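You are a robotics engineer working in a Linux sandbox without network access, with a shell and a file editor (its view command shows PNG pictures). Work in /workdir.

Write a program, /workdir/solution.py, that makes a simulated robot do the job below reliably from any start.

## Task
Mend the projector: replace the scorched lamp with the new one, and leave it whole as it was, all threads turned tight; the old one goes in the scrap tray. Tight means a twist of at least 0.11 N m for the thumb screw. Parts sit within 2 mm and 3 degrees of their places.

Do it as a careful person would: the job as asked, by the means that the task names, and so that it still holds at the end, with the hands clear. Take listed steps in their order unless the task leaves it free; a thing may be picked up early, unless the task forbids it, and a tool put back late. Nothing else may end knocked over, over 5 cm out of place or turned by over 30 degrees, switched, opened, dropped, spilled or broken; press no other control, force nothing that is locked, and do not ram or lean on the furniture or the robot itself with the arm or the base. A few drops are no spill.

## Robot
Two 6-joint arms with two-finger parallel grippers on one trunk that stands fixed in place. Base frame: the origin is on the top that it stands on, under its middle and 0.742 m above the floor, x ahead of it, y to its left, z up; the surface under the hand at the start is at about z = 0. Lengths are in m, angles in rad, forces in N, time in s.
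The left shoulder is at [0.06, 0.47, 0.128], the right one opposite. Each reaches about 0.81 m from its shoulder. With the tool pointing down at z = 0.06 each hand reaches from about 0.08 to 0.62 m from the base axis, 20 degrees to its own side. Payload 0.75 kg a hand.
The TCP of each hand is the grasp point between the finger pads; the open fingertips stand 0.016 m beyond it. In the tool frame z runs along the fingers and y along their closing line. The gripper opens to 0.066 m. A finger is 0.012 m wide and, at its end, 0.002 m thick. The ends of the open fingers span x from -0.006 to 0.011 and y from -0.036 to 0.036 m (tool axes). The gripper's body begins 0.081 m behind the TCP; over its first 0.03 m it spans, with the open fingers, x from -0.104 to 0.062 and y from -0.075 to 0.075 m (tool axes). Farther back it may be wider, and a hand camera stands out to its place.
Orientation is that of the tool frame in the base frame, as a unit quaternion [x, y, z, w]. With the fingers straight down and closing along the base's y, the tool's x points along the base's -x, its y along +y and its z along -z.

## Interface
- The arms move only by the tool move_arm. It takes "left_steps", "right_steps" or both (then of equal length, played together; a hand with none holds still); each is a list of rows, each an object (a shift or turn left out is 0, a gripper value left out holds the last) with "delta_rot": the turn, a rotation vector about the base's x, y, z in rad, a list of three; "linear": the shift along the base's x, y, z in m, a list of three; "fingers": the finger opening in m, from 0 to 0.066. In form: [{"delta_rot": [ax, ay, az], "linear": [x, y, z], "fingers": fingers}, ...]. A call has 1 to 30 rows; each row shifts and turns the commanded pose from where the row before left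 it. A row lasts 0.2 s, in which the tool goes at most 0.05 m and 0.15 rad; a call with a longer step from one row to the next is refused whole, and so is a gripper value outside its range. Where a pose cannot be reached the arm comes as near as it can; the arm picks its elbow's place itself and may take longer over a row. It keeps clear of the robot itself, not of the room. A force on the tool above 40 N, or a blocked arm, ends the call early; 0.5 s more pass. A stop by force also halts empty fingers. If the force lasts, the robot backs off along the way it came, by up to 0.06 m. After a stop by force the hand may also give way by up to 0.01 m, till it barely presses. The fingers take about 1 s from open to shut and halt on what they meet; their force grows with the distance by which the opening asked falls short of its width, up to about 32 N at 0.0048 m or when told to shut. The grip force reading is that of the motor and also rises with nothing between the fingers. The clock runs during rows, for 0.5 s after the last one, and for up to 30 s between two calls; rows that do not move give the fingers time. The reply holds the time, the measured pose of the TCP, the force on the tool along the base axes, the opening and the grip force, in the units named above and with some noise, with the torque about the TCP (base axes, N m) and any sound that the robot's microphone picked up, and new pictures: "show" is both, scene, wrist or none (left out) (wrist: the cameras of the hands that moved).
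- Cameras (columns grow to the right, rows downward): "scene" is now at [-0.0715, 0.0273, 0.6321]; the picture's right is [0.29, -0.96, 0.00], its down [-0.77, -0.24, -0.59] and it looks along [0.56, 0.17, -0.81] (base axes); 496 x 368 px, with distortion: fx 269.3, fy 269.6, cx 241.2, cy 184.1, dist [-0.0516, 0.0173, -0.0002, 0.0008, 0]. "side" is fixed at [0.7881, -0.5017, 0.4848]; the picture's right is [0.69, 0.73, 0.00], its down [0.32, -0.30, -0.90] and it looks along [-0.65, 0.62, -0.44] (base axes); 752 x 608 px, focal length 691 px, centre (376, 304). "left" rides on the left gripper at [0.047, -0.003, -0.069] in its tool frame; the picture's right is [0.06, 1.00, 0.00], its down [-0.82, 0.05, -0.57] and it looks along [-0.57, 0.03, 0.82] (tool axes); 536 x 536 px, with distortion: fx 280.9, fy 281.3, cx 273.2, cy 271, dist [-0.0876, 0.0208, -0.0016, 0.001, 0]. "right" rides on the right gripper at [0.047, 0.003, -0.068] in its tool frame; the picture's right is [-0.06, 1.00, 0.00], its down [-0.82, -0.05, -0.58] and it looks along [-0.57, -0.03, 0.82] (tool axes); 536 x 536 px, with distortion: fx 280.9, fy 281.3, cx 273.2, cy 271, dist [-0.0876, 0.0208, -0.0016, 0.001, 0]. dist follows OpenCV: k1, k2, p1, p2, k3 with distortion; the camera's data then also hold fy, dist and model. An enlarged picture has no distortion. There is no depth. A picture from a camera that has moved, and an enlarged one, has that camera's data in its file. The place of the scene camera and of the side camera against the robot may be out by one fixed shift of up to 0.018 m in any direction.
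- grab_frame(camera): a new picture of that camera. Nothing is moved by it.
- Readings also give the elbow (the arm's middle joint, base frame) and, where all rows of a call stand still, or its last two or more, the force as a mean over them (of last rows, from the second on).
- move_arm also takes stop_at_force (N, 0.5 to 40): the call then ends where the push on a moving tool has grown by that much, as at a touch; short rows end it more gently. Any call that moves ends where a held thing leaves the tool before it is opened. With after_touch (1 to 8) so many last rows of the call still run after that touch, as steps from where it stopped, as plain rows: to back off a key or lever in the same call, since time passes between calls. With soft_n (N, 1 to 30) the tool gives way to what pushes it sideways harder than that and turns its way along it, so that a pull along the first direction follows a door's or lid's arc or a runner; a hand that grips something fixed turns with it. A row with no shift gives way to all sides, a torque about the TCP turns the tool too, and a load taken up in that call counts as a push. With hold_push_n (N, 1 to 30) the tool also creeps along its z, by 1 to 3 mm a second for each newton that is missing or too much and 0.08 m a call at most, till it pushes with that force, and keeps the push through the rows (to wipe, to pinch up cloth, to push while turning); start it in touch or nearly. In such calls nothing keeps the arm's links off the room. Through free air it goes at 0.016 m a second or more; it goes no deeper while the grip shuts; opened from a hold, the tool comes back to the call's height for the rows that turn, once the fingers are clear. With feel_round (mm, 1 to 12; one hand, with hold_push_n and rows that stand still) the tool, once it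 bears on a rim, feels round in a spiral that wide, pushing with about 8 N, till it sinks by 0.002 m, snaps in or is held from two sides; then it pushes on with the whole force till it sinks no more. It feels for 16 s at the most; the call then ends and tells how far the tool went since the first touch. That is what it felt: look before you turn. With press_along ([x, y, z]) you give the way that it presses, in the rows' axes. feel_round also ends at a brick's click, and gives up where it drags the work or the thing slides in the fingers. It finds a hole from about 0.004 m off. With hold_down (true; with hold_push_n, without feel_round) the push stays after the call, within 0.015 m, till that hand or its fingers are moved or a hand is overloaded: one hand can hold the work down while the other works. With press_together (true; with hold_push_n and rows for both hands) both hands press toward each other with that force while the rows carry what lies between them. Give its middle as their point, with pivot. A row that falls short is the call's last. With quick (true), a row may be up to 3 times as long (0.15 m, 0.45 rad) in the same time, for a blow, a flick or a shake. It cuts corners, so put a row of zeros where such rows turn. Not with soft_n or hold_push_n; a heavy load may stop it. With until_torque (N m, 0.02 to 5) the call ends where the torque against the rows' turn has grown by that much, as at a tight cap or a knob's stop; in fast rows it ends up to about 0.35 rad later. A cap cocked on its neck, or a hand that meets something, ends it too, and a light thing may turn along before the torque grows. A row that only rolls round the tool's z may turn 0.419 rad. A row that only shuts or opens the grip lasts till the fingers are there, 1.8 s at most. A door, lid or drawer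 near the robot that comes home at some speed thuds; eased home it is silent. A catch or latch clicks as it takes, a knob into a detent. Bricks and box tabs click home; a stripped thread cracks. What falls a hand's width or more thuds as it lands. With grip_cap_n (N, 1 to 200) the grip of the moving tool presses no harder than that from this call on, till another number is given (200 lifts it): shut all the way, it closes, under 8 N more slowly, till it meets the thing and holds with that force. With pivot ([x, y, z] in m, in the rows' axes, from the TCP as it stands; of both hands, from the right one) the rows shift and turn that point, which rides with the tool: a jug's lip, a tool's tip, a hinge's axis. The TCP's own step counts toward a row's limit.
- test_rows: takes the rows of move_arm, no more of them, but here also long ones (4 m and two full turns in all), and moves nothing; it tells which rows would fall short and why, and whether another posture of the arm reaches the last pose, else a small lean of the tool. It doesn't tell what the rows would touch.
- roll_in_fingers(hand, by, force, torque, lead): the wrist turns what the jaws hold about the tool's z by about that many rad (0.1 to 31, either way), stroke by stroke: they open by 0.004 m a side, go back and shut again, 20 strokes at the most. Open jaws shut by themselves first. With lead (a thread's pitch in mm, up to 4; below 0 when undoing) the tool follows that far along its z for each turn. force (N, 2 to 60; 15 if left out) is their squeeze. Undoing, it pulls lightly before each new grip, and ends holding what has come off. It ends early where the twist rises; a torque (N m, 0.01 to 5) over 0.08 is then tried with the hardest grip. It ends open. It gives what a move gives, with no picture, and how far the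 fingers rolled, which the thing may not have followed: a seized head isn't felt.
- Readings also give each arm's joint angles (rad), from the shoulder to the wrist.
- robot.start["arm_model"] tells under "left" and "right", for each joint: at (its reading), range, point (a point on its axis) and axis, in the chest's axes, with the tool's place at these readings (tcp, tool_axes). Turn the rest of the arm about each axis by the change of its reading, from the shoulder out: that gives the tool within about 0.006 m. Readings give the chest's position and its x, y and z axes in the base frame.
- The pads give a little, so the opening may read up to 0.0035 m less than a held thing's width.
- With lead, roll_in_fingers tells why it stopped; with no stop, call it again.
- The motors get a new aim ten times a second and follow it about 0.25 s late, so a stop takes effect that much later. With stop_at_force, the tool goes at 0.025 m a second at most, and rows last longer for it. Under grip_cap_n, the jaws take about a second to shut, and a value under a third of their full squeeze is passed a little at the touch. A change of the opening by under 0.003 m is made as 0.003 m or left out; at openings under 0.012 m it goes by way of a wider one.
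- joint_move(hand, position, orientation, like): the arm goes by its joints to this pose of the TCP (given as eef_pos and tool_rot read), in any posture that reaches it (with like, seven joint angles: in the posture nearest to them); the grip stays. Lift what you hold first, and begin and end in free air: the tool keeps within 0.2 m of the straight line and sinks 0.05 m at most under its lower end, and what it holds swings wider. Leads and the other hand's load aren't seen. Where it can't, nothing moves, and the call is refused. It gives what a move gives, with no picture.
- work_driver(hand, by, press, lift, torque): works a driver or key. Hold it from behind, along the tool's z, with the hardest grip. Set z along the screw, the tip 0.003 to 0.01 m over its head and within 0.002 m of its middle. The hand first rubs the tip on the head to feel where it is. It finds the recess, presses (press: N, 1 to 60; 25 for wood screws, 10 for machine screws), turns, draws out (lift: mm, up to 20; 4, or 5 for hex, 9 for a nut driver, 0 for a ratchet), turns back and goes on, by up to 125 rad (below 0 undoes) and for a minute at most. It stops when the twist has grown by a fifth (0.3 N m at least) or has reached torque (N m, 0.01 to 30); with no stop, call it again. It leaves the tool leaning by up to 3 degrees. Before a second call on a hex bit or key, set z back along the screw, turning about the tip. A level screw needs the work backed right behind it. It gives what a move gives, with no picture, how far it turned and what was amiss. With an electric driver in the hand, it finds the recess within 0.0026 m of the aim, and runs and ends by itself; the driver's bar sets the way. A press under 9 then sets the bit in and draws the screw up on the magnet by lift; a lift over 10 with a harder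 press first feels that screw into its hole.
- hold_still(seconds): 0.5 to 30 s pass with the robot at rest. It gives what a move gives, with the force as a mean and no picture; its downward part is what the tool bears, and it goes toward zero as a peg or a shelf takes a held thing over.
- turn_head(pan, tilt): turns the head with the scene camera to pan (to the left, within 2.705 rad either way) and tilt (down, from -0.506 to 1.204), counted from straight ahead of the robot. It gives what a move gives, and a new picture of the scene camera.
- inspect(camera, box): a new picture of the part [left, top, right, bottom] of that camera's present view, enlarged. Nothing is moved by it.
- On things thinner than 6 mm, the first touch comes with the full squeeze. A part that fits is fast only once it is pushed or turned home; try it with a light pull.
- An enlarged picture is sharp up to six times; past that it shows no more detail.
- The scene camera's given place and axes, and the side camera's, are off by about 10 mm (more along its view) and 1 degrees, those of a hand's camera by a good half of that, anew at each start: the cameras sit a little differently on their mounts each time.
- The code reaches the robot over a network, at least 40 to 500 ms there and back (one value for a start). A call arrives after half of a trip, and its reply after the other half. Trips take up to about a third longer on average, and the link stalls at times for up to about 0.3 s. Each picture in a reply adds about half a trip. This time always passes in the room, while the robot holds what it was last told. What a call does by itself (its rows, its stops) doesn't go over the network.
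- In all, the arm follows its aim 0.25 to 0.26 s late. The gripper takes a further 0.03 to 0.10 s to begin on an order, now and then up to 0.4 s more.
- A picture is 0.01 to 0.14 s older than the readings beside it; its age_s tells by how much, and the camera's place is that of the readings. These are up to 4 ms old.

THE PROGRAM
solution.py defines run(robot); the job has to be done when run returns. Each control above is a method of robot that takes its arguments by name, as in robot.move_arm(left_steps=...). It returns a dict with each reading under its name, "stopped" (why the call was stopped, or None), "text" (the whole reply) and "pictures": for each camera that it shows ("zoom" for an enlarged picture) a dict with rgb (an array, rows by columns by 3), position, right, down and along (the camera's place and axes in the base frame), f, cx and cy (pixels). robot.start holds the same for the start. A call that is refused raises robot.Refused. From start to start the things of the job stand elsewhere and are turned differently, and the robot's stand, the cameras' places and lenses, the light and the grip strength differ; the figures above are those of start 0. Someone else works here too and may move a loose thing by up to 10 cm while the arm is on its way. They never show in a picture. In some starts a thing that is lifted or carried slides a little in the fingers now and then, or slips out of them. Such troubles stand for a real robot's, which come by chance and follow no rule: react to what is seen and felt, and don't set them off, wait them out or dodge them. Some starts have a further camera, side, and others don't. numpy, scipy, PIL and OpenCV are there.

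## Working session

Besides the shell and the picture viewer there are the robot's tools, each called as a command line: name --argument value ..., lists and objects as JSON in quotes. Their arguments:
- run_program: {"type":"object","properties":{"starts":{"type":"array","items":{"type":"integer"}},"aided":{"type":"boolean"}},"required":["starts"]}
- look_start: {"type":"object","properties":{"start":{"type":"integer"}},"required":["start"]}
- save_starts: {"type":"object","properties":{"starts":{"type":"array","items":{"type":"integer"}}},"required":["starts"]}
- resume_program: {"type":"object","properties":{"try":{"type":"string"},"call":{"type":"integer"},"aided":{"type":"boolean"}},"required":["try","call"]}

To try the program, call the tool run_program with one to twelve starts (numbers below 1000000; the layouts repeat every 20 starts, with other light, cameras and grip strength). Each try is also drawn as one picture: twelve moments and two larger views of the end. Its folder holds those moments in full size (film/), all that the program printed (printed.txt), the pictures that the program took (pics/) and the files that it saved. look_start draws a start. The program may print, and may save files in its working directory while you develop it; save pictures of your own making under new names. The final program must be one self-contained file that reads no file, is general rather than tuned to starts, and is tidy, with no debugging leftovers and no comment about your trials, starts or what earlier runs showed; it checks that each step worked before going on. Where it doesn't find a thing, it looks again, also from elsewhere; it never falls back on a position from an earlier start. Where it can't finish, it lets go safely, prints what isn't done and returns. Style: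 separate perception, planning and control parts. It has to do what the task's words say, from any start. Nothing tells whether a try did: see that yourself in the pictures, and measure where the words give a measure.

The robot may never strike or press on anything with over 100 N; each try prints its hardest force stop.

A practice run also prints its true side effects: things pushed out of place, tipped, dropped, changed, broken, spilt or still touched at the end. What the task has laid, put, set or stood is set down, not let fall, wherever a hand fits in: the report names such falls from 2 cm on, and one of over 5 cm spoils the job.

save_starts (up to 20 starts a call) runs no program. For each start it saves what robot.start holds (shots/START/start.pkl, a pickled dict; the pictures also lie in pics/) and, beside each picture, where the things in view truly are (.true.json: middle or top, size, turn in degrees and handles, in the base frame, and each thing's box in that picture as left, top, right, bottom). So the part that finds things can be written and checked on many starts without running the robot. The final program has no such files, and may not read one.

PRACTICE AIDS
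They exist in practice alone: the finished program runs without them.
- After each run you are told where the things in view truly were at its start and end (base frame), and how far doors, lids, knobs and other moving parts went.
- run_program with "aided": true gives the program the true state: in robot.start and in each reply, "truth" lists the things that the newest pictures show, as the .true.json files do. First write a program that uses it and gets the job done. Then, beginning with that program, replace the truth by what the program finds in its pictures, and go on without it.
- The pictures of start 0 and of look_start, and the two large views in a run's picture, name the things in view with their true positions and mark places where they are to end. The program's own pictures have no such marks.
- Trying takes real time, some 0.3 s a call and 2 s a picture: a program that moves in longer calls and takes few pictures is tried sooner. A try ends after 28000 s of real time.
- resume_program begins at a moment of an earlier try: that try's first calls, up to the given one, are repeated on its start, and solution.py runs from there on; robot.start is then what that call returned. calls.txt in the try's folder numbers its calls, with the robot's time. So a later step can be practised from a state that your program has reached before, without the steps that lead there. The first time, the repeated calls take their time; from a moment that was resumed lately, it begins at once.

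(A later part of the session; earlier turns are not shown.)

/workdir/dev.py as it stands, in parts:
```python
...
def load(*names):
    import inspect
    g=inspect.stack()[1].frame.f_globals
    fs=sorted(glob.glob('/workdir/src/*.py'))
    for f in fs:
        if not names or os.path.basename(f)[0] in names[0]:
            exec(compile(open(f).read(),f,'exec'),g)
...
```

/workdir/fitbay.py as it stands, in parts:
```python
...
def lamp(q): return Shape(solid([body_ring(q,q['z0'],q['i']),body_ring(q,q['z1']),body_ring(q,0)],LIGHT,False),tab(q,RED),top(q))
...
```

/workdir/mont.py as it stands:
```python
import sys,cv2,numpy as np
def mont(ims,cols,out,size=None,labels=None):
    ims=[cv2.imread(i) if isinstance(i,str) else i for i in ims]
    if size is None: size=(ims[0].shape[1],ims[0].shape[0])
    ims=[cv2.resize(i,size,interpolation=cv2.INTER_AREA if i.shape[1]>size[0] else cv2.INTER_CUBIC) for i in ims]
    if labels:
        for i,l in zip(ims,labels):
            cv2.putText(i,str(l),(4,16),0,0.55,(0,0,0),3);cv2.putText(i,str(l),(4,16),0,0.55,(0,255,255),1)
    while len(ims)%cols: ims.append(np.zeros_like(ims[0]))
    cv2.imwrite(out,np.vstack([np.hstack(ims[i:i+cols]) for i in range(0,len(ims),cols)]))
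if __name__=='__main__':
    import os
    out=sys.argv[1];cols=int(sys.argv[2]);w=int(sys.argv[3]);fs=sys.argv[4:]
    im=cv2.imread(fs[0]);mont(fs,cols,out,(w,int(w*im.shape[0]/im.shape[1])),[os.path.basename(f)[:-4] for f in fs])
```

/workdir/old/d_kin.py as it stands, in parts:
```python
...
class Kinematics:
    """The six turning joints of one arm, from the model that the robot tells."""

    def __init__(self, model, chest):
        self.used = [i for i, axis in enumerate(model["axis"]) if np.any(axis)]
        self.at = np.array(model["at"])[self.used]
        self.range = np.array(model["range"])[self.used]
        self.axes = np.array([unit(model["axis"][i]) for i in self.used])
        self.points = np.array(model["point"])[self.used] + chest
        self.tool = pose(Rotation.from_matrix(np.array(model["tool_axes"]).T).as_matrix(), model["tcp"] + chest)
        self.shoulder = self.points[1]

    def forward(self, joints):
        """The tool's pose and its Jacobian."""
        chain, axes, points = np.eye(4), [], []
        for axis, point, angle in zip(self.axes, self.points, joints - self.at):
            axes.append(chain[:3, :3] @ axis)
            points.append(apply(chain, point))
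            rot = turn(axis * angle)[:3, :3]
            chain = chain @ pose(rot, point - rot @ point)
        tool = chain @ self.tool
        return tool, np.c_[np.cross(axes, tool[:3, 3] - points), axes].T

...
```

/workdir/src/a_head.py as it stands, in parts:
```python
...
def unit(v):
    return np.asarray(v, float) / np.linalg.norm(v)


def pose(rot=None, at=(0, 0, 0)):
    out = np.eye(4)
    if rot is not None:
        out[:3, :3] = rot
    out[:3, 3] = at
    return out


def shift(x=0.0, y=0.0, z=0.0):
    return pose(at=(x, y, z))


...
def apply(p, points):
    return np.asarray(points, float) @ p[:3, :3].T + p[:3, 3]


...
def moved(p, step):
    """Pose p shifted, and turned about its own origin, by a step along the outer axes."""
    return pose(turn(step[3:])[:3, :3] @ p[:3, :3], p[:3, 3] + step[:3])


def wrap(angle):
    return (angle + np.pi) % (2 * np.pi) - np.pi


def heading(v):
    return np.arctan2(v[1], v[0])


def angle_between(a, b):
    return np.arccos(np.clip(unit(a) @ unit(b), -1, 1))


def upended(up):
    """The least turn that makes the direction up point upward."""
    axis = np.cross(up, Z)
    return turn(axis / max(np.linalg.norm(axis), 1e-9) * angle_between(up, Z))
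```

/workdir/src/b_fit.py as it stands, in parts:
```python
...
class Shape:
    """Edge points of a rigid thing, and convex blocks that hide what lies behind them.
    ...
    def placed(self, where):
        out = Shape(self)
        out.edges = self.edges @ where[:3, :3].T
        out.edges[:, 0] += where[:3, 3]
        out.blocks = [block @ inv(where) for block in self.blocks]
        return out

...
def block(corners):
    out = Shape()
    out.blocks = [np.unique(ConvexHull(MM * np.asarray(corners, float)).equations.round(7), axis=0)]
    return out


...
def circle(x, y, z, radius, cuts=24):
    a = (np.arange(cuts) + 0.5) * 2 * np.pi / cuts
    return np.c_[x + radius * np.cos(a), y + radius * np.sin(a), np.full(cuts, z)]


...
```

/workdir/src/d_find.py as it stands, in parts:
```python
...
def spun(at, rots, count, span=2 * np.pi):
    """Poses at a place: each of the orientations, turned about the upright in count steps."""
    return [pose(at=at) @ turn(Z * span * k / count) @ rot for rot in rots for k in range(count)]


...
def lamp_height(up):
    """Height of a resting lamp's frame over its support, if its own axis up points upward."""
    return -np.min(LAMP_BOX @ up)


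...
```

```bash
cd /workdir && cat > src/e_plan.py <<'E'


# ----------------------------------------------------------------------------------------------
# Planning: reach, clearance and routes of one arm
# ----------------------------------------------------------------------------------------------

class Kinematics:
    """The six turning joints of one arm, from the model that the robot tells."""

    def __init__(self, model, chest):
        self.used = [i for i, axis in enumerate(model["axis"]) if np.any(axis)]
        self.at = np.array(model["at"])[self.used]
        self.range = np.array(model["range"])[self.used]
        self.axes = np.array([unit(model["axis"][i]) for i in self.used])
        self.points = np.array(model["point"])[self.used] + chest
        self.tool = pose(Rotation.from_matrix(np.array(model["tool_axes"]).T).as_matrix(), model["tcp"] + chest)
        self.shoulder = self.points[1]
        self.roll_sense = np.sign(self.axes[5] @ self.tool[:3, 2])

    def chain(self, joints):
        """The tool's pose, and each joint's axis and a point on it."""
        chain, axes, points = np.eye(4), [], []
        for axis, point, angle in zip(self.axes, self.points, joints - self.at):
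            axes.append(chain[:3, :3] @ axis)
            points.append(chain[:3, :3] @ point + chain[:3, 3])
            rot = cv2.Rodrigues(axis * angle)[0]
            chain = chain @ pose(rot, point - rot @ point)
        return chain @ self.tool, np.array(axes), np.array(points)

    def forward(self, joints):
        """The tool's pose and its Jacobian."""
        tool, axes, points = self.chain(joints)
        return tool, np.c_[np.cross(axes, tool[:3, 3] - points), axes].T

    def solve(self, target, near):
        """The joint angles next to near that give the target pose, or None; their ranges are not checked."""
        joints = np.array(near, float)
        for _ in range(25):
            tool, jacobian = self.forward(joints)
            miss = gap(tool, target)
            if np.abs(miss).max() < 2e-5:
                return joints
            step = np.linalg.solve(jacobian.T @ jacobian + 1e-6 * np.eye(6), jacobian.T @ miss)
            joints += step * min(1, 0.5 / np.abs(step).max())
        return None

    def stretch(self, tool):
        """Distance of the wrist from the shoulder."""
        return np.linalg.norm(apply(tool, (0, 0, -0.2)) - self.shoulder)

    def allows(self, joints, margin):
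        """Whether the joints keep a margin from their stops, and the wrist from its straight position."""
        return (joints is not None and joints[4] > 0.15 + margin
                and np.all((joints > self.range[:, 0] + margin) & (joints < self.range[:, 1] - margin)))

    def posture(self, tool):
        """Joint angles, elbow up, that reach a pose with some ease, or None."""
        if self.stretch(tool) > 0.592:
            return None
        facing = heading(apply(tool, (0, 0, -0.2)) - self.shoulder)
        waist = self.at[0] + self.axes[0, 2] * wrap(facing - heading(self.points[4] - self.shoulder))
        joints = np.array([waist, 0.2, 1.7, 0, 1.2, 0])
        seed = self.chain(joints)[0]
        twist = inv(seed) @ upended(-seed[:3, 2]).T @ upended(-tool[:3, 2]) @ tool
        joints[5] = self.roll_sense * heading(twist[:3, 0])
        joints = self.solve(tool, joints)
        if joints is not None:
            joints[5] = wrap(joints[5])
        return joints if self.allows(joints, 0.15) and abs(joints[3]) < 1.5 else None


def spread(a, b, count):
    return np.linspace(np.asarray(a, float), np.asarray(b, float), count).reshape(-1, 3)


def finger_points(opening):
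    """Points on the fingers' outer corners, in the tool frame."""
    y = opening / 2 / MM
    tips = [(-2, y, 16), (7, y, 16), (-2, y + 2.5, 16), (8.5, y + 2.5, 15)]
    roots = [(-28, y + 7, -56), (24, y + 5, -56), (-28, y + 35, -56), (24, y + 35, -56)]
    points = spread(tips, roots, 10)
    return MM * np.r_[points, points * [1, -1, 1]]


def palm_points():
    """Points on the gripper's body and its cameras, in the tool frame."""
    grid = [(x, y, z) for x in (-45, 0, 45) for y in np.linspace(-75, 75, 7) for z in (-81, -115)]
    grid += [(x, y, z) for x in (-104, -75, 62) for y in (-45, 0, 45) for z in (-81, -115, -150)]
    return MM * np.array(grid + [(x, y, -57) for x in (35, 60) for y in (-15, 15)], float)


def box_points(low, high, count=3):
    """Points on a box's surface."""
    grid = np.stack(np.meshgrid(*np.linspace(low, high, count).T), -1).reshape(-1, 3)
    return grid[np.any((grid == low) | (grid == high), 1)]


def distances(points, shape):
    """How far each point stays outside a shape's blocks; near their corners it errs low."""
    return np.min([(points @ planes[:, :3].T + planes[:, 3]).max(1) for planes in shape.blocks], 0)


def post(a, b, radius):
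    """A block round the stretch from a to b."""
    ring = apply(upended(unit(np.subtract(b, a))).T, circle(0, 0, 0, radius / MM, 8))
    return block(np.r_[ring + np.asarray(a) / MM, ring + np.asarray(b) / MM])


def straight(start, goal, step, swing):
    """Poses on the straight way to a goal, the start left out."""
    way = gap(start, goal)
    count = int(max(np.linalg.norm(way[:3]) / step, np.linalg.norm(way[3:]) / swing)) + 1
    return [moved(start, way * (k + 1) / count) for k in range(count)]


def raised(tool, height):
    return shift(z=max(0.0, height - tool[2, 3])) @ tool


class Planner:
    """Tells which poses and routes one arm can take among obstacles."""

    PALM = palm_points()
    STEP, SWING = 0.03, 0.11

    def __init__(self, kinematics):
        self.kinematics = kinematics

    def clearance(self, tool, opening, obstacles, load=None):
        """The hand's least distance from obstacles, less a margin for each of its parts."""
        least = min(distances(apply(tool, finger_points(opening)), obstacles).min() - 0.003,
                    distances(apply(tool, self.PALM), obstacles).min() - 0.012,
                    distances(apply(tool, [(0, 0, -0.15), (0, 0, -0.2)]), obstacles).min() - 0.05)
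        return least if load is None else min(least, distances(apply(tool, load), obstacles).min())

    def fits(self, tools, opening, obstacles):
        """Whether the hand can be at all of these poses."""
        return (all(self.clearance(tool, opening, obstacles) >= 0 for tool in tools)
                and all(self.kinematics.posture(tool) is not None for tool in tools))

    def follows(self, joints, path):
        """The joint angles along a path, or None where the arm cannot follow it."""
        track = [joints]
        for tool in path:
            track.append(self.kinematics.solve(tool, track[-1]))
            if not self.kinematics.allows(track[-1], 0.01) or np.abs(track[-1] - track[-2]).max() > 0.5:
                return None
        return np.array(track)

    def level_way(self, joints, start, goal, bow):
        """A path from start to goal that turns as the joints would; bow blends it toward their arc."""
        near, far = self.kinematics.solve(start, joints), self.kinematics.posture(goal)
        if near is None or far is None:
            return None
        count = int(np.abs(far - near).sum() / 0.05) + 2
        arc = [self.kinematics.chain(near + (far - near) * t)[0] for t in np.linspace(0, 1, count)]
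        for tool, at in zip(arc, np.linspace(start[:3, 3], goal[:3, 3], count)):
            tool[:3, 3] = at + bow * (tool[:3, 3] - at)
        path = [start]
        for tool, after in zip(arc[1:], arc[2:]):
            ahead = gap(path[-1], after)
            if np.linalg.norm(ahead[:3]) > self.STEP or np.linalg.norm(ahead[3:]) > self.SWING:
                path.append(tool)
        return path[1:] + [goal]

    def route(self, joints, start, goal, opening, obstacles, load=None):
        """The lowest way up, across and down to a goal that keeps clear of the obstacles, or None."""
        heights = np.arange(min(start[2, 3], goal[2, 3]), 0.33, 0.015)
        for spare in (0.008, 0.0, -0.008):
            for height, bow in ((height, bow) for height in heights for bow in (0, 1)):
                up, over = raised(start, height), raised(goal, height)
                across = self.level_way(joints, up, over, bow)
                if across is None or any(self.clearance(tool, opening, obstacles, load) < spare for tool in across[:-1]):
                    continue
                path = (straight(start, up, 0.02, self.SWING) + across
                        + straight(over, goal, 0.02, self.SWING) * (over[2, 3] > goal[2, 3]))
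                if self.follows(joints, path) is not None:
                    return path
        return None


# ----------------------------------------------------------------------------------------------
# Planning: grasps, and how to get a lamp upright
# ----------------------------------------------------------------------------------------------

class Grasp:
    """The tool's pose in a thing's frame, the width between the pads, and the opening to come with."""

    PAD = np.array([0.0025, 0, 0.008])     # the middle of the pads' ends, in the tool frame

    def __init__(self, point, closing, approach, width, opening):
        y, z = unit(closing), unit(approach)
        self.pose = pose(np.c_[np.cross(y, z), y, z], point) @ shift(*-self.PAD)
        self.width, self.opening = width, opening

    def poses(self, thing, back=0.04):
        """The tool's poses at the thing and drawn back from it."""
        return [thing @ self.pose, thing @ self.pose @ shift(z=-back)]

    def lean(self, thing):
        return angle_between((thing @ self.pose)[:3, 2], -Z)


def handle_grasp(height, lean, side):
    """A grasp on the faces of an upright tab. The camera lies to that side in y, and the hand leans toward it."""
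    return Grasp((0, 0, height), side * X, -np.cos(lean) * Z - side * np.sin(lean) * Y, 0.012, 0.028)


def lamp_grasps():
    """Grasps on a lamp's tab, by its faces or ends, and across its body, whose fingers stay off the rest."""
    grasps = []
    for s in (-1, 1):
        for angle in np.radians(np.arange(-80, 81, 10)):
            along, aside = np.cos(angle) * Z, np.sin(angle)
            grasps += [Grasp((0, 0, 0.013), s * X, -along - aside * Y, 0.012, 0.028),
                       Grasp((0, 0, 0.013), s * Y, -along - aside * X, 0.0415, 0.06)]
        for out in (X, -X, Y, -Y):
            point = out * (LAMP_BOX[1] @ np.abs(out) - 0.011) - 0.028 * Z
            grasps.append(Grasp(point, s * Z, -out, 0.056, 0.066))
    body = box(*(LAMP_BOX.T.ravel() / MM))
    return [g for g in grasps if distances(apply(g.pose, finger_points(g.opening)), body).min() > 0.003]


LAMP_GRASPS = lamp_grasps()
LAMP_POINTS = box_points(*LAMP_BOX)
COVER_POINTS = np.r_[box_points(np.array([-0.042, -0.069, 0]), np.array([0.042, 0.069, 0.004]), 4),
                     [(0, s * SCREW_Y, -0.010) for s in (-1, 1)]]


def upward_axis(thing):
    """The thing's own axis that points most nearly upward."""
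    return max([X, -X, Y, -Y, Z, -Z], key=lambda axis: (thing[:3, :3] @ axis)[2])


def bay_grasp(planner, projector, height, rise, side):
    """The least leaning grasp on a tab in the bay that the arm can lift by rise, or None."""
    for lean in np.radians([8, 12, 16, 20, 24, 28]):
        grasp = handle_grasp(height, lean, side)
        tool = projector @ shift(z=rise) @ grasp.pose
        if planner.kinematics.stretch(tool) < 0.58 + 0.02 * lean and planner.kinematics.posture(tool) is not None:
            return grasp
    return None


class LampPlanner:
    """Finds the next pick and place that brings a lamp to stand ready for a last grasp."""

    def __init__(self, planner, obstacles, last):
        self.planner, self.obstacles, self.last = planner, obstacles, last
        shoulder = planner.kinematics.shoulder
        ring = [shoulder * [1, 1, 0] + radius * np.array([np.cos(a), np.sin(a), 0])
                for radius in (0.28, 0.34, 0.4) for a in np.radians([-60, -45, -30, -15, 0, 15])]
        self.spots = [spot for spot in ring if distances(spot[None] + 0.12 * Z, obstacles)[0] > 0.1
                      and distances(spot[None] + 0.1 * Z, obstacles)[0] > 0.095]

    def fits(self, lamp, grasp):
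        return self.planner.fits(grasp.poses(lamp), grasp.opening, self.obstacles)

    def ready(self, lamp):
        return lamp[2, 2] > 0.95 and self.fits(lamp, self.last)

    def picks(self, lamp, lean=0.0):
        """The grasps that the lamp allows where it is, those that lean about so much first."""
        level = [g for g in LAMP_GRASPS if abs((lamp @ g.pose)[2, 1]) < 0.6 and g.lean(lamp) < 1.1]
        return [g for g in sorted(level, key=lambda g: abs(g.lean(lamp) - lean)) if self.fits(lamp, g)]

    def places(self, lamp, up):
        """Poses on the free table with the axis up pointing upward, those nearest the lamp's first."""
        rest = shift(z=lamp_height(up)) @ upended(up)
        poses = [place for spot in self.spots for place in spun(spot, [rest], 12)]
        return sorted(poses, key=lambda p: np.linalg.norm(gap(lamp, p) * [1, 1, 1, 0.1, 0.1, 0.1]))

    def stand(self, lamp, count=None):
        """A grasp and a place that make the lamp ready at once, or None."""
        places = self.places(lamp, Z)[:count]
        for grasp in self.picks(lamp, 0.0 if lamp[2, 2] > 0.7 else 0.7):
            if grasp.lean(np.eye(4)) < 1.25:
                for place in places:
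                    if self.fits(place, grasp) and self.ready(place):
                        return grasp, place
        return None

    def next_move(self, lamp):
        """The grasp and place of the next move, or None; if need be the lamp first goes where it has room."""
        move = self.stand(lamp)
        if move is None:
            picks = self.picks(lamp)
            for place in self.places(lamp, upward_axis(lamp)) if picks else []:
                grasp = next((g for g in picks if self.fits(place, g)), None)
                if grasp is not None and self.stand(place, 40):
                    return grasp, place
        return move


def furniture(shoulders):
    """The table, the head's pole and the arms' bases."""
    bases = [post(at * [1, 1, 0], at * [1, 1, 0] + height * Z, radius)
             for at in shoulders for height, radius in ((0.03, 0.11), (0.19, 0.07))]
    return Shape(box(-2000, 2000, -2000, 2000, -500, 0), post((0, 0, 0), (0, 0, 0.08), 0.055),
                 post((0, 0, 0.08), (-0.1, 0, 0.6), 0.04), *bases)


def surroundings(projector):
    """The projector with its lens, and the room behind it in which its leaflet stands."""
    leaflet = block([(x, y, z) for x, z in [(165, -107), (290, 160), (480, 160), (480, -107)] for y in (-310, 400)])
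    return Shape(CASE_BLOCKS, box(-84, -70, 80, 165, -95, -12), leaflet).placed(projector)
E
cat > tplan.py <<'E'
from dev import *
import time,sys
load('abcde')
s=pickle.load(open('shots/0/start.pkl','rb'))
K={h:Kinematics(s['arm_model'][h],np.array(s['chest position'])) for h in('left','right')}
PL={h:Planner(K[h]) for h in K};F=furniture([k.shoulder for k in K.values()])
print(len(LAMP_GRASPS))
rng=np.random.default_rng(int(sys.argv[1]) if len(sys.argv)>1 else 0)
for k in range(20):
    T={}
    for f in glob.glob(f'shots/{k}/pics/*.true.json'):
        for t in (lambda d:d if isinstance(d,list) else d['things'])(json.load(open(f))): T[t['name']]=t
    c=T['lamp cover']['centre'];P=shift(c[0],c[1],TOP);l=T['new lamp'];h=np.radians(l['yaw']-90);O=Shape(F,surroundings(P));at=np.array(l['centre'])
    while True:
        if len(sys.argv)>1: h=rng.uniform(0,6.28);at=np.array(l['centre'])+np.r_[rng.uniform(-.07,.07,2),0]
        u=np.array([np.cos(h),np.sin(h),0]);W=pose(np.c_[Z,np.cross(u,Z),u],at+u*.0175)
        if len(sys.argv)==1 or distances(apply(W,np.r_[LAMP_POINTS,[[0,0,.021]]])+.005*Z,Shape(surroundings(P),furniture([k.shoulder for k in K.values()]))).min()>.004: break
    t0=time.time();last=bay_grasp(PL['left'],P,.013,.075,1);old=bay_grasp(PL['right'],P,.013,.075,-1)
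    lp=LampPlanner(PL['left'],O,last);out=[]
    for i in range(3):
        if lp.ready(W): break
        m=lp.next_move(W)
        if m is None: out.append('NONE');break
        g,W2=m;q=K['left'].posture(W@g.pose)
        r=PL['left'].route(q,W@g.pose,shift(z=.015)@W2@g.pose,g.width,O,apply(inv(g.pose),LAMP_POINTS))
        out.append((int(g.width*1e3),round(np.degrees(g.lean(W))),round(np.degrees(g.lean(W2))),W2[:2,3].round(2).tolist(),r and (len(r),round(max(p[2,3] for p in r),2))));W=W2
    r=PL['left'].route(K['left'].posture(W@last.pose),W@last.pose,P@shift(z=.07)@last.pose,.012,O,apply(inv(last.pose),LAMP_POINTS)) if lp.ready(W) else None
    print(k,len(lp.spots),[round(np.degrees(g.lean(np.eye(4)))) if g else None for g in(last,old)],out,r and (len(r),round(max(p[2,3] for p in r),2)),round(time.time()-t0,1))
E
python3 tplan.py
```

```text
72Traceback (most recent call last):
  File "/workdir/tplan.py", line 25, in <module>
    r=PL['left'].route(q,W@g.pose,shift(z=.015)@W2@g.pose,g.width,O,apply(inv(g.pose),LAMP_POINTS))
  File "/workdir/src/e_plan.py", line 176, in route
    + straight(over, goal, 0.02, self.SWING) * (over[2, 3] > goal[2, 3]))
      ~~~~~~~~~~~~~~~~~~~~~~~~~~~~~~~~~~~~~~~^~~~~~~~~~~~~~~~~~~~~~~~~~~
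TypeError: can't multiply sequence by non-int of type 'numpy.bool'
```

```bash
cd /workdir && ls -la . src
```

```text
.:
total 368
drwxr-xr-x 10 agent agent   4096 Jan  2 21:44 .
drwxr-xr-x 22 root  root    4096 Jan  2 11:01 ..
drwxr-xr-x  2 agent agent   4096 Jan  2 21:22 __pycache__
-rw-r--r--  1 agent agent   1156 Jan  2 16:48 ana1.py
-rw-r--r--  1 agent agent    810 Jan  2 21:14 ana2.py
-rw-r--r--  1 agent agent   3960 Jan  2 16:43 dev.py
-rw-r--r--  1 agent agent   2736 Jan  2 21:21 exp.py
-rw-r--r--  1 agent agent   2646 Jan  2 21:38 fitbay.py
-rw-r--r--  1 agent agent   2223 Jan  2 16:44 fitfing.py
-rw-r--r--  1 agent agent   1862 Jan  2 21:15 fitlamp.py
-rw-r--r--  1 agent agent   1640 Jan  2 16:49 fitproj.py
-rw-r--r--  1 agent agent   2522 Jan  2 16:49 mdl.py
-rw-r--r--  1 agent agent    854 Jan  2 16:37 mont.py
drwxr-xr-x  2 agent agent   4096 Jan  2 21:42 old
drwxr-xr-x  2 agent agent   4096 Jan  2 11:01 pics
-rw-r--r--  1 agent agent 251068 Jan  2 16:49 proj.pkl
drwxr-xr-x 16 agent agent   4096 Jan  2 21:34 runs
drwxr-xr-x 22 agent agent   4096 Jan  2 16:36 shots
-rw-r--r--  1 agent agent    758 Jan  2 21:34 solution.py
drwxr-xr-x  2 agent agent   4096 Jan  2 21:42 src
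-rw-r--r--  1 agent agent   3543 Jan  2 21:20 st_back.pkl
-rw-r--r--  1 agent agent   3412 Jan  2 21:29 st_cov.pkl
-rw-r--r--  1 agent agent   3344 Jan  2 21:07 st_loose.pkl
-rw-r--r--  1 agent agent   3543 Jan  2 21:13 st_open.pkl
-rw-r--r--  1 agent agent   3344 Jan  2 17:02 st_r.pkl
-rw-r--r--  1 agent agent   3413 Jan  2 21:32 st_t1.pkl
drwxr-xr-x  3 agent agent   4096 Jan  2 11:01 start0
-rw-r--r--  1 agent agent    994 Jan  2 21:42 tfind.py
-rw-r--r--  1 agent agent   2014 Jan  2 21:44 tplan.py
drwxr-xr-x  2 agent agent   4096 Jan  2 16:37 v

src:
total 68
drwxr-xr-x  2 agent agent  4096 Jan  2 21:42 .
drwxr-xr-x 10 agent agent  4096 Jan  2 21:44 ..
-rw-r--r--  1 agent agent  1861 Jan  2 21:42 a_head.py
-rw-r--r--  1 agent agent 15821 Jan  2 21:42 b_fit.py
-rw-r--r--  1 agent agent  5185 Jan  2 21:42 c_shapes.py
-rw-r--r--  1 agent agent  4688 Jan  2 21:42 d_find.py
-rw-r--r--  1 agent agent 14793 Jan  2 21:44 e_plan.py
-rw-r--r--  1 agent agent  4301 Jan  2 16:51 f_arm.py
```

```bash
cd /workdir && cat src/a_head.py src/b_fit.py
```

```text
"""Replace a projector's scorched lamp with two soft arms, guided by the hand cameras."""
import cv2
import numpy as np
from scipy import ndimage
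from scipy.optimize import least_squares
from scipy.spatial import ConvexHull
from scipy.spatial.transform import Rotation

MM = 0.001
X, Y, Z = np.eye(3)


# ----------------------------------------------------------------------------------------------
# Geometry: a pose is a 4 x 4 matrix
# ----------------------------------------------------------------------------------------------

def unit(v):
    return np.asarray(v, float) / np.linalg.norm(v)


def pose(rot=None, at=(0, 0, 0)):
    out = np.eye(4)
    if rot is not None:
        out[:3, :3] = rot
    out[:3, 3] = at
    return out


def shift(x=0.0, y=0.0, z=0.0):
    return pose(at=(x, y, z))


def turn(rotvec):
    return pose(cv2.Rodrigues(np.asarray(rotvec, float))[0])


def inv(p):
    return pose(p[:3, :3].T, -p[:3, :3].T @ p[:3, 3])


def apply(p, points):
    return np.asarray(points, float) @ p[:3, :3].T + p[:3, 3]


def rotvec(rot):
    return Rotation.from_matrix(rot[:3, :3]).as_rotvec()


def gap(a, b):
    """Shift and turn, along the outer axes, that take pose a to pose b."""
    return np.r_[b[:3, 3] - a[:3, 3], rotvec(b[:3, :3] @ a[:3, :3].T)]


def moved(p, step):
    """Pose p shifted, and turned about its own origin, by a step along the outer axes."""
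    return pose(turn(step[3:])[:3, :3] @ p[:3, :3], p[:3, 3] + step[:3])


def wrap(angle):
    return (angle + np.pi) % (2 * np.pi) - np.pi


def heading(v):
    return np.arctan2(v[1], v[0])


def angle_between(a, b):
    return np.arccos(np.clip(unit(a) @ unit(b), -1, 1))


def upended(up):
    """The least turn that makes the direction up point upward."""
    axis = np.cross(up, Z)
    return turn(axis / max(np.linalg.norm(axis), 1e-9) * angle_between(up, Z))


# ----------------------------------------------------------------------------------------------
# Perception: fitting the edges of a known shape to pictures
# ----------------------------------------------------------------------------------------------

LIGHT, STARK, BLUE, GREEN, YELLOW, RED = range(6)  # STARK: brightness, damped so that only strong edges count


class Picture:
    """One camera picture with its lens, its reported pose and colour channels to find edges in."""

    def __init__(self, data):
        self.rgb = np.asarray(data["rgb"], np.float32)
        self.height, self.width = self.rgb.shape[:2]
        self.focal = np.array([data["f"], data.get("fy", data["f"])], float)
        self.centre = np.array([data["cx"], data["cy"]], float) - 0.5
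        self.dist = np.array(data.get("dist", np.zeros(5)), float)
        axes = np.column_stack([data["right"], data["down"], data["along"]])
        self.reported = pose(Rotation.from_matrix(axes).as_matrix(), data["position"])
        r, g, b = np.moveaxis(self.rgb, 2, 0)
        self.channels = [(r + g + b) / 3, (r + g + b) / 18, b.copy(), 2 * (g - (r + b) / 2) - np.abs(r - b) / 2,
                         np.minimum(r, g) - b, r - np.maximum(g, b)]
        self._cache = {}

    def project(self, points):
        """Pixels of points given in the camera's frame."""
        depth = np.maximum(points[..., 2], 1e-4)
        x, y = np.clip(points[..., 0] / depth, -3, 3), np.clip(points[..., 1] / depth, -3, 3)
        k1, k2, p1, p2, k3 = self.dist
        r2 = x * x + y * y
        gain = 1 + r2 * (k1 + r2 * (k2 + r2 * k3))
        return self.centre + self.focal * np.stack(
            [x * gain + 2 * p1 * x * y + p2 * (r2 + 2 * x * x),
             y * gain + 2 * p2 * x * y + p1 * (r2 + 2 * y * y)], -1)

    def rays(self, pixels):
        """Directions of pixels in the camera's frame."""
        pixels = np.atleast_2d(np.asarray(pixels, float))
        rays = np.c_[(pixels - self.centre) / self.focal, np.ones(len(pixels))]
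        for _ in range(8):
            rays[:, :2] += (pixels - self.project(rays)) / self.focal
        return rays

    def inside(self, pixels, margin=2):
        return np.all((pixels > margin) & (pixels < [self.width - 1 - margin, self.height - 1 - margin]), -1)

    def smooth(self, channel, blur):
        if (channel, blur) not in self._cache:
            self._cache[channel, blur] = cv2.GaussianBlur(self.channels[channel], (0, 0), blur)
        return self._cache[channel, blur]

    def sample(self, channel, pixels, blur=0.6):
        pixels = np.asarray(pixels, np.float32).reshape(-1, *np.shape(pixels)[-2:])
        return cv2.remap(self.smooth(channel, blur), pixels[..., 0].copy(), pixels[..., 1].copy(),
                         cv2.INTER_LINEAR, borderMode=cv2.BORDER_REPLICATE)

    def slopes(self, blur):
        """For each channel the direction in which it rises; the length saturates at 1 on clear edges."""
        if ("slopes", blur) not in self._cache:
            floor = (self.smooth(LIGHT, 2 * blur) + 25) * 0.05 / blur
            out = []
            for channel in range(len(self.channels)):
                dy, dx = np.gradient(self.smooth(channel, blur))
                out.append(np.dstack([dx, dy]) / np.sqrt(dx * dx + dy * dy + floor * floor)[..., None])
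            self._cache["slopes", blur] = np.pad(np.array(out), [(0, 0), (1, 1), (1, 1), (0, 0)])
        return self._cache["slopes", blur]


class Shape:
    """Edge points of a rigid thing, and convex blocks that hide what lies behind them.

    Each edge point holds its place, its tangent, the side on which its colour channel is higher and
    the normals of the two faces that meet there; it shows when just one of these faces the camera.
    Shapes are drawn in millimetres and kept in metres.
    """

    def __init__(self, *parts):
        self.edges = np.concatenate([np.zeros((0, 5, 3))] + [p.edges for p in parts])
        self.channel = np.concatenate([np.zeros(0, int)] + [p.channel for p in parts])
        self.blocks = [block for p in parts for block in p.blocks]

    def placed(self, where):
        out = Shape(self)
        out.edges = self.edges @ where[:3, :3].T
        out.edges[:, 0] += where[:3, 3]
        out.blocks = [block @ inv(where) for block in self.blocks]
        return out

    def bare(self):
        """The blocks alone, for a thing that only stands in the way."""
        out = Shape()
        out.blocks = list(self.blocks)
        return out

    def showing(self, eye):
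        """Which edge points are seen from the point eye."""
        view = eye - self.edges[:, 0]
        view /= np.linalg.norm(view, axis=1, keepdims=True)
        facing = np.einsum("nkj,nj->nk", self.edges[:, 3:], view)
        seen = (facing[:, 0] > 1e-6) != (facing[:, 1] > 1e-6)
        seen[seen] = ~self.hides(self.edges[seen, 0], eye)
        return seen

    def hides(self, points, eye):
        """Which points lie behind a block, seen from the point eye."""
        hidden = np.zeros(len(points), bool)
        for block in self.blocks:
            at_point = points @ block[:, :3].T + block[:, 3] + 0.05 * MM
            at_eye = block[:, :3] @ eye + block[:, 3] + 0.05 * MM
            with np.errstate(divide="ignore", invalid="ignore"):
                crossing = at_point / (at_point - at_eye)
            enters = np.where(at_point > 0, np.where(at_eye > 0, np.inf, crossing), 0).max(1)
            leaves = np.where((at_point <= 0) & (at_eye > 0), crossing, 1).min(1)
            hidden |= enters < leaves
        return hidden


def line(a, b, side, channel, faces=(Z, (0, 0, 0)), step=2.0, trim=0.0):
    """An edge from a to b whose channel is higher toward side."""
    a, b = np.asarray(a, float), np.asarray(b, float)
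    length = np.linalg.norm(b - a)
    count = max(1, int((length - 2 * trim) / step + 0.37))
    out = Shape()
    out.edges = np.tile([a, unit(b - a), unit(side), faces[0], faces[1]], (count, 1, 1))
    out.edges[:, 0] = MM * (a + np.outer(trim + (np.arange(count) + 0.5) / count * (length - 2 * trim), unit(b - a)))
    out.channel = np.full(count, channel)
    return out


def patch(corners, channel, higher_inside, step=2.0, trim=0.0):
    """The border of a flat printed patch; the corners run anticlockwise, seen from outside."""
    corners = np.asarray(corners, float)
    normal = unit(np.cross(corners[1] - corners[0], corners[2] - corners[1]))
    sign = 1 if higher_inside else -1
    return Shape(*[line(a, b, sign * np.cross(normal, b - a), channel, (normal, np.zeros(3)), step, trim)
                   for a, b in zip(corners, np.roll(corners, -1, 0))])


def block(corners):
    out = Shape()
    out.blocks = [np.unique(ConvexHull(MM * np.asarray(corners, float)).equations.round(7), axis=0)]
    return out


def solid(rings, channel, higher_inside, step=2.0, skip_foot=False):
    """The outline of a convex body stacked from level, anticlockwise rings of corners."""
    rings = np.asarray(rings, float)
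    ahead = np.roll(rings, -1, 1)
    walls = np.cross(ahead[:-1] - rings[:-1], rings[1:] - rings[:-1])
    walls /= np.linalg.norm(walls, axis=2, keepdims=True)
    count = rings.shape[1]
    layers = np.concatenate([np.tile(-Z, (1, count, 1)), walls, np.tile(Z, (1, count, 1))])
    sign = -1 if higher_inside else 1
    parts = [block(rings.reshape(-1, 3))]
    for k in range(len(rings)):
        for i in range(count):
            if k or not skip_foot:
                faces = layers[k, i], layers[k + 1, i]
                parts.append(line(rings[k, i], ahead[k, i], sign * sum(faces), channel, faces, step))
            if k + 1 < len(rings):
                faces = walls[k, i - 1], walls[k, i]
                parts.append(line(rings[k, i], rings[k + 1, i], sign * sum(faces), channel, faces, step))
    return Shape(*parts)


def rectangle(x0, x1, y0, y1, z, radius=0.0, cuts=4):
    """Anticlockwise corners of a level rectangle, rounded if a radius is given."""
    corners = []
    for k, (x, y) in enumerate([(x1 - radius, y1 - radius), (x0 + radius, y1 - radius),
                                (x0 + radius, y0 + radius), (x1 - radius, y0 + radius)]):
        for a in (k + np.linspace(0, 1, cuts + 1 if radius else 1)) * np.pi / 2:
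            corners.append((x + radius * np.cos(a), y + radius * np.sin(a), z))
    return np.array(corners)


def circle(x, y, z, radius, cuts=24):
    a = (np.arange(cuts) + 0.5) * 2 * np.pi / cuts
    return np.c_[x + radius * np.cos(a), y + radius * np.sin(a), np.full(cuts, z)]


class View:
    """A picture, the pose of its camera in some frame, and what stands in the way in that frame."""

    def __init__(self, picture, camera, obstacles=None):
        self.picture, self.camera = picture, camera
        self.obstacles = obstacles or Shape()

    def pixels(self, points):
        return self.picture.project(apply(inv(self.camera), points))

    def on_level(self, pixels, height):
        """Where the rays of pixels meet a level plane."""
        rays = self.picture.rays(pixels) @ self.camera[:3, :3].T
        return self.camera[:3, 3] + rays * ((height - self.camera[2, 3]) / rays[:, 2:])

    def outline(self, shape, where):
        """Indices, pixels and picture normals (toward the higher side) of the edge points in sight."""
        eye = self.camera[:3, 3]
        index = np.flatnonzero(shape.showing(apply(inv(where), eye)))
        to_camera = inv(self.camera) @ where
        points = apply(to_camera, shape.edges[index, 0])
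        tangent, side = np.moveaxis(shape.edges[index, 1:3] @ to_camera[:3, :3].T, 1, 0)
        pixels = self.picture.project(points)
        along = self.picture.project(points + 1e-4 * tangent) - pixels
        normals = along[:, ::-1] * [1, -1] / (np.linalg.norm(along, axis=1, keepdims=True) + 1e-12)
        normals *= np.sign(np.sum(normals * (self.picture.project(points + 1e-4 * side) - pixels), 1))[:, None]
        keep = (points[:, 2] > 0.01) & self.picture.inside(pixels)
        keep[keep] = ~self.obstacles.hides(apply(where, shape.edges[index[keep], 0]), eye)
        return index[keep], pixels[keep], normals[keep]

    def offsets(self, channels, pixels, normals, reach):
        """How far along each normal the clearest rising edge lies, and a weight for its clearness."""
        steps = np.arange(-reach - 1, reach + 1.01, 0.5)
        along = normals[:, None, ::-1] * [1, -1]
        profile = np.zeros((len(pixels), len(steps)))
        for channel in np.unique(channels):
            pick = channels == channel
            across = pixels[pick, None] + normals[pick, None] * steps[:, None]
            profile[pick] = sum(self.picture.sample(channel, across + k * along[pick]) for k in (-1, 0, 1)) / 3
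        rise = profile[:, 2:] - profile[:, :-2]
        steps = steps[1:-1]
        peaks = np.where((rise[:, 1:-1] >= rise[:, :-2]) & (rise[:, 1:-1] > rise[:, 2:]), rise[:, 1:-1], 0)
        best = 1 + np.argmax(peaks * (1 - 0.6 * (steps[1:-1] / reach) ** 2), 1)
        rows = np.arange(len(pixels))
        before, top, after = rise[rows, best - 1], rise[rows, best], rise[rows, best + 1]
        fine = np.clip(0.5 * (after - before) / np.maximum(2 * top - before - after, 1e-6), -0.5, 0.5)
        contrast = peaks[rows, best - 1] / (self.picture.sample(LIGHT, pixels, 2.0)[0] + 25)
        return steps[best] + 0.5 * fine, np.clip((contrast - 0.025) / 0.04, 0, 1)

    def best_shift(self, shape, where, reach, blur=1.5):
        """Score and size of the picture shift within reach that best lays the outline on edges."""
        index, pixels, normals = self.outline(shape, where)
        if len(index) < 10:
            return -1.0, np.zeros(2)
        thin = slice(None, None, max(1, len(index) // 200))
        channels, pixels, normals = shape.channel[index[thin]], pixels[thin], normals[thin]
        steps = np.arange(-int(reach / blur), int(reach / blur) + 1) * blur
        u = np.clip(np.rint(pixels[:, :1] + steps).astype(int) + 1, 0, self.picture.width + 1)
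        v = np.clip(np.rint(pixels[:, 1:] + steps).astype(int) + 1, 0, self.picture.height + 1)
        slopes = self.picture.slopes(blur)[channels[:, None, None], v[:, :, None], u[:, None, :]]
        scores = np.mean(np.maximum(np.einsum("nvuk,nk->nvu", slopes, normals.astype(np.float32)), 0) ** 3, 0)
        row, column = np.unravel_index(np.argmax(scores), scores.shape)
        return scores[row, column], np.array([steps[column], steps[row]])


class Fit:
    """A fitted pose, the share and count of edge points that agree with it, and its spread."""

    def __init__(self, where, share, count, spread):
        self.pose, self.share, self.count, self.spread = where, share, count, spread

    def good(self, share=0.6, count=35):
        return self.share >= share and self.count >= count


def nudged(where, step):
    """A pose shifted and turned along its own axes."""
    return where @ pose(turn(step[3:])[:3, :3], step[:3])


def refine(views, shape, start, slack, reaches=(8, 5, 3, 2, 2), prior=None):
    """Pose of a shape near start that lays its edges on the pictures' edges.

    slack holds how far the pose may be expected to shift and turn from prior along its own axes.
    """
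    where, prior = start, start if prior is None else prior
    stiffness = np.diag(1 / np.asarray(slack, float) ** 2)
    for reach in reaches:
        rows, misses, weights = [], [], []
        for view in views:
            index, pixels, normals = view.outline(shape, where)
            if len(index) == 0:
                continue
            miss, weight = view.offsets(shape.channel[index], pixels, normals, reach)
            points = shape.edges[index, 0]
            pull = np.stack([np.sum((view.pixels(apply(where, points + 1e-5 * axis)) - pixels) * normals, 1) / 1e-5
                             for axis in np.eye(3)], 1)
            rows.append(np.c_[pull, np.cross(points, pull)])
            misses.append(miss)
            weights.append(weight)
        if not rows:
            return Fit(start, 0.0, 0, np.asarray(slack, float))
        rows, misses, weights = np.concatenate(rows), np.concatenate(misses), np.concatenate(weights)
        drift = inv(prior) @ where
        drift = np.r_[drift[:3, 3], rotvec(drift)]
        step = np.zeros(6)
        for width in np.geomspace(1.5 * reach, max(0.5 * reach, 1.0), 6):
            trust = weights * np.maximum(1 - ((misses - rows @ step) / width) ** 2, 0) ** 2
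            normal = rows.T @ (rows * trust[:, None]) + stiffness
            step = np.linalg.solve(normal, rows.T @ (trust * misses) - stiffness @ drift)
        where = nudged(where, step)
    agree = weights * (np.abs(misses - rows @ step) < 0.8)
    return Fit(where, agree.mean(), agree.sum(), np.sqrt(np.diag(np.linalg.inv(normal))))


def swung(view, where, shift_px):
    """A pose swung about the camera so that its picture moves by about shift_px."""
    tilt = shift_px / view.picture.focal
    return view.camera @ turn([-tilt[1], tilt[0], 0]) @ inv(view.camera) @ where


def slid(view, where, shift_px):
    """A pose slid level so that its picture moves by shift_px."""
    start = view.pixels(where[:3, 3])
    return pose(where[:3, :3], view.on_level(start + shift_px, where[2, 3])[0])


def search(views, shape, guesses, slack, reach, move=swung, keep=3, blur=1.5, prior=None):
    """The best fit from several guessed poses, each first shifted by up to reach pixels."""
    scored = []
    for guess in guesses:
        score, shift_px = views[0].best_shift(shape, guess, reach, blur)
        scored.append((score, move(views[0], guess, shift_px)))
    scored.sort(key=lambda item: -item[0])
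    fits = [refine(views, shape, start, slack, prior=prior) for _, start in scored[:keep]]
    return max(fits, key=lambda fit: fit.share * np.sqrt(fit.count))
```

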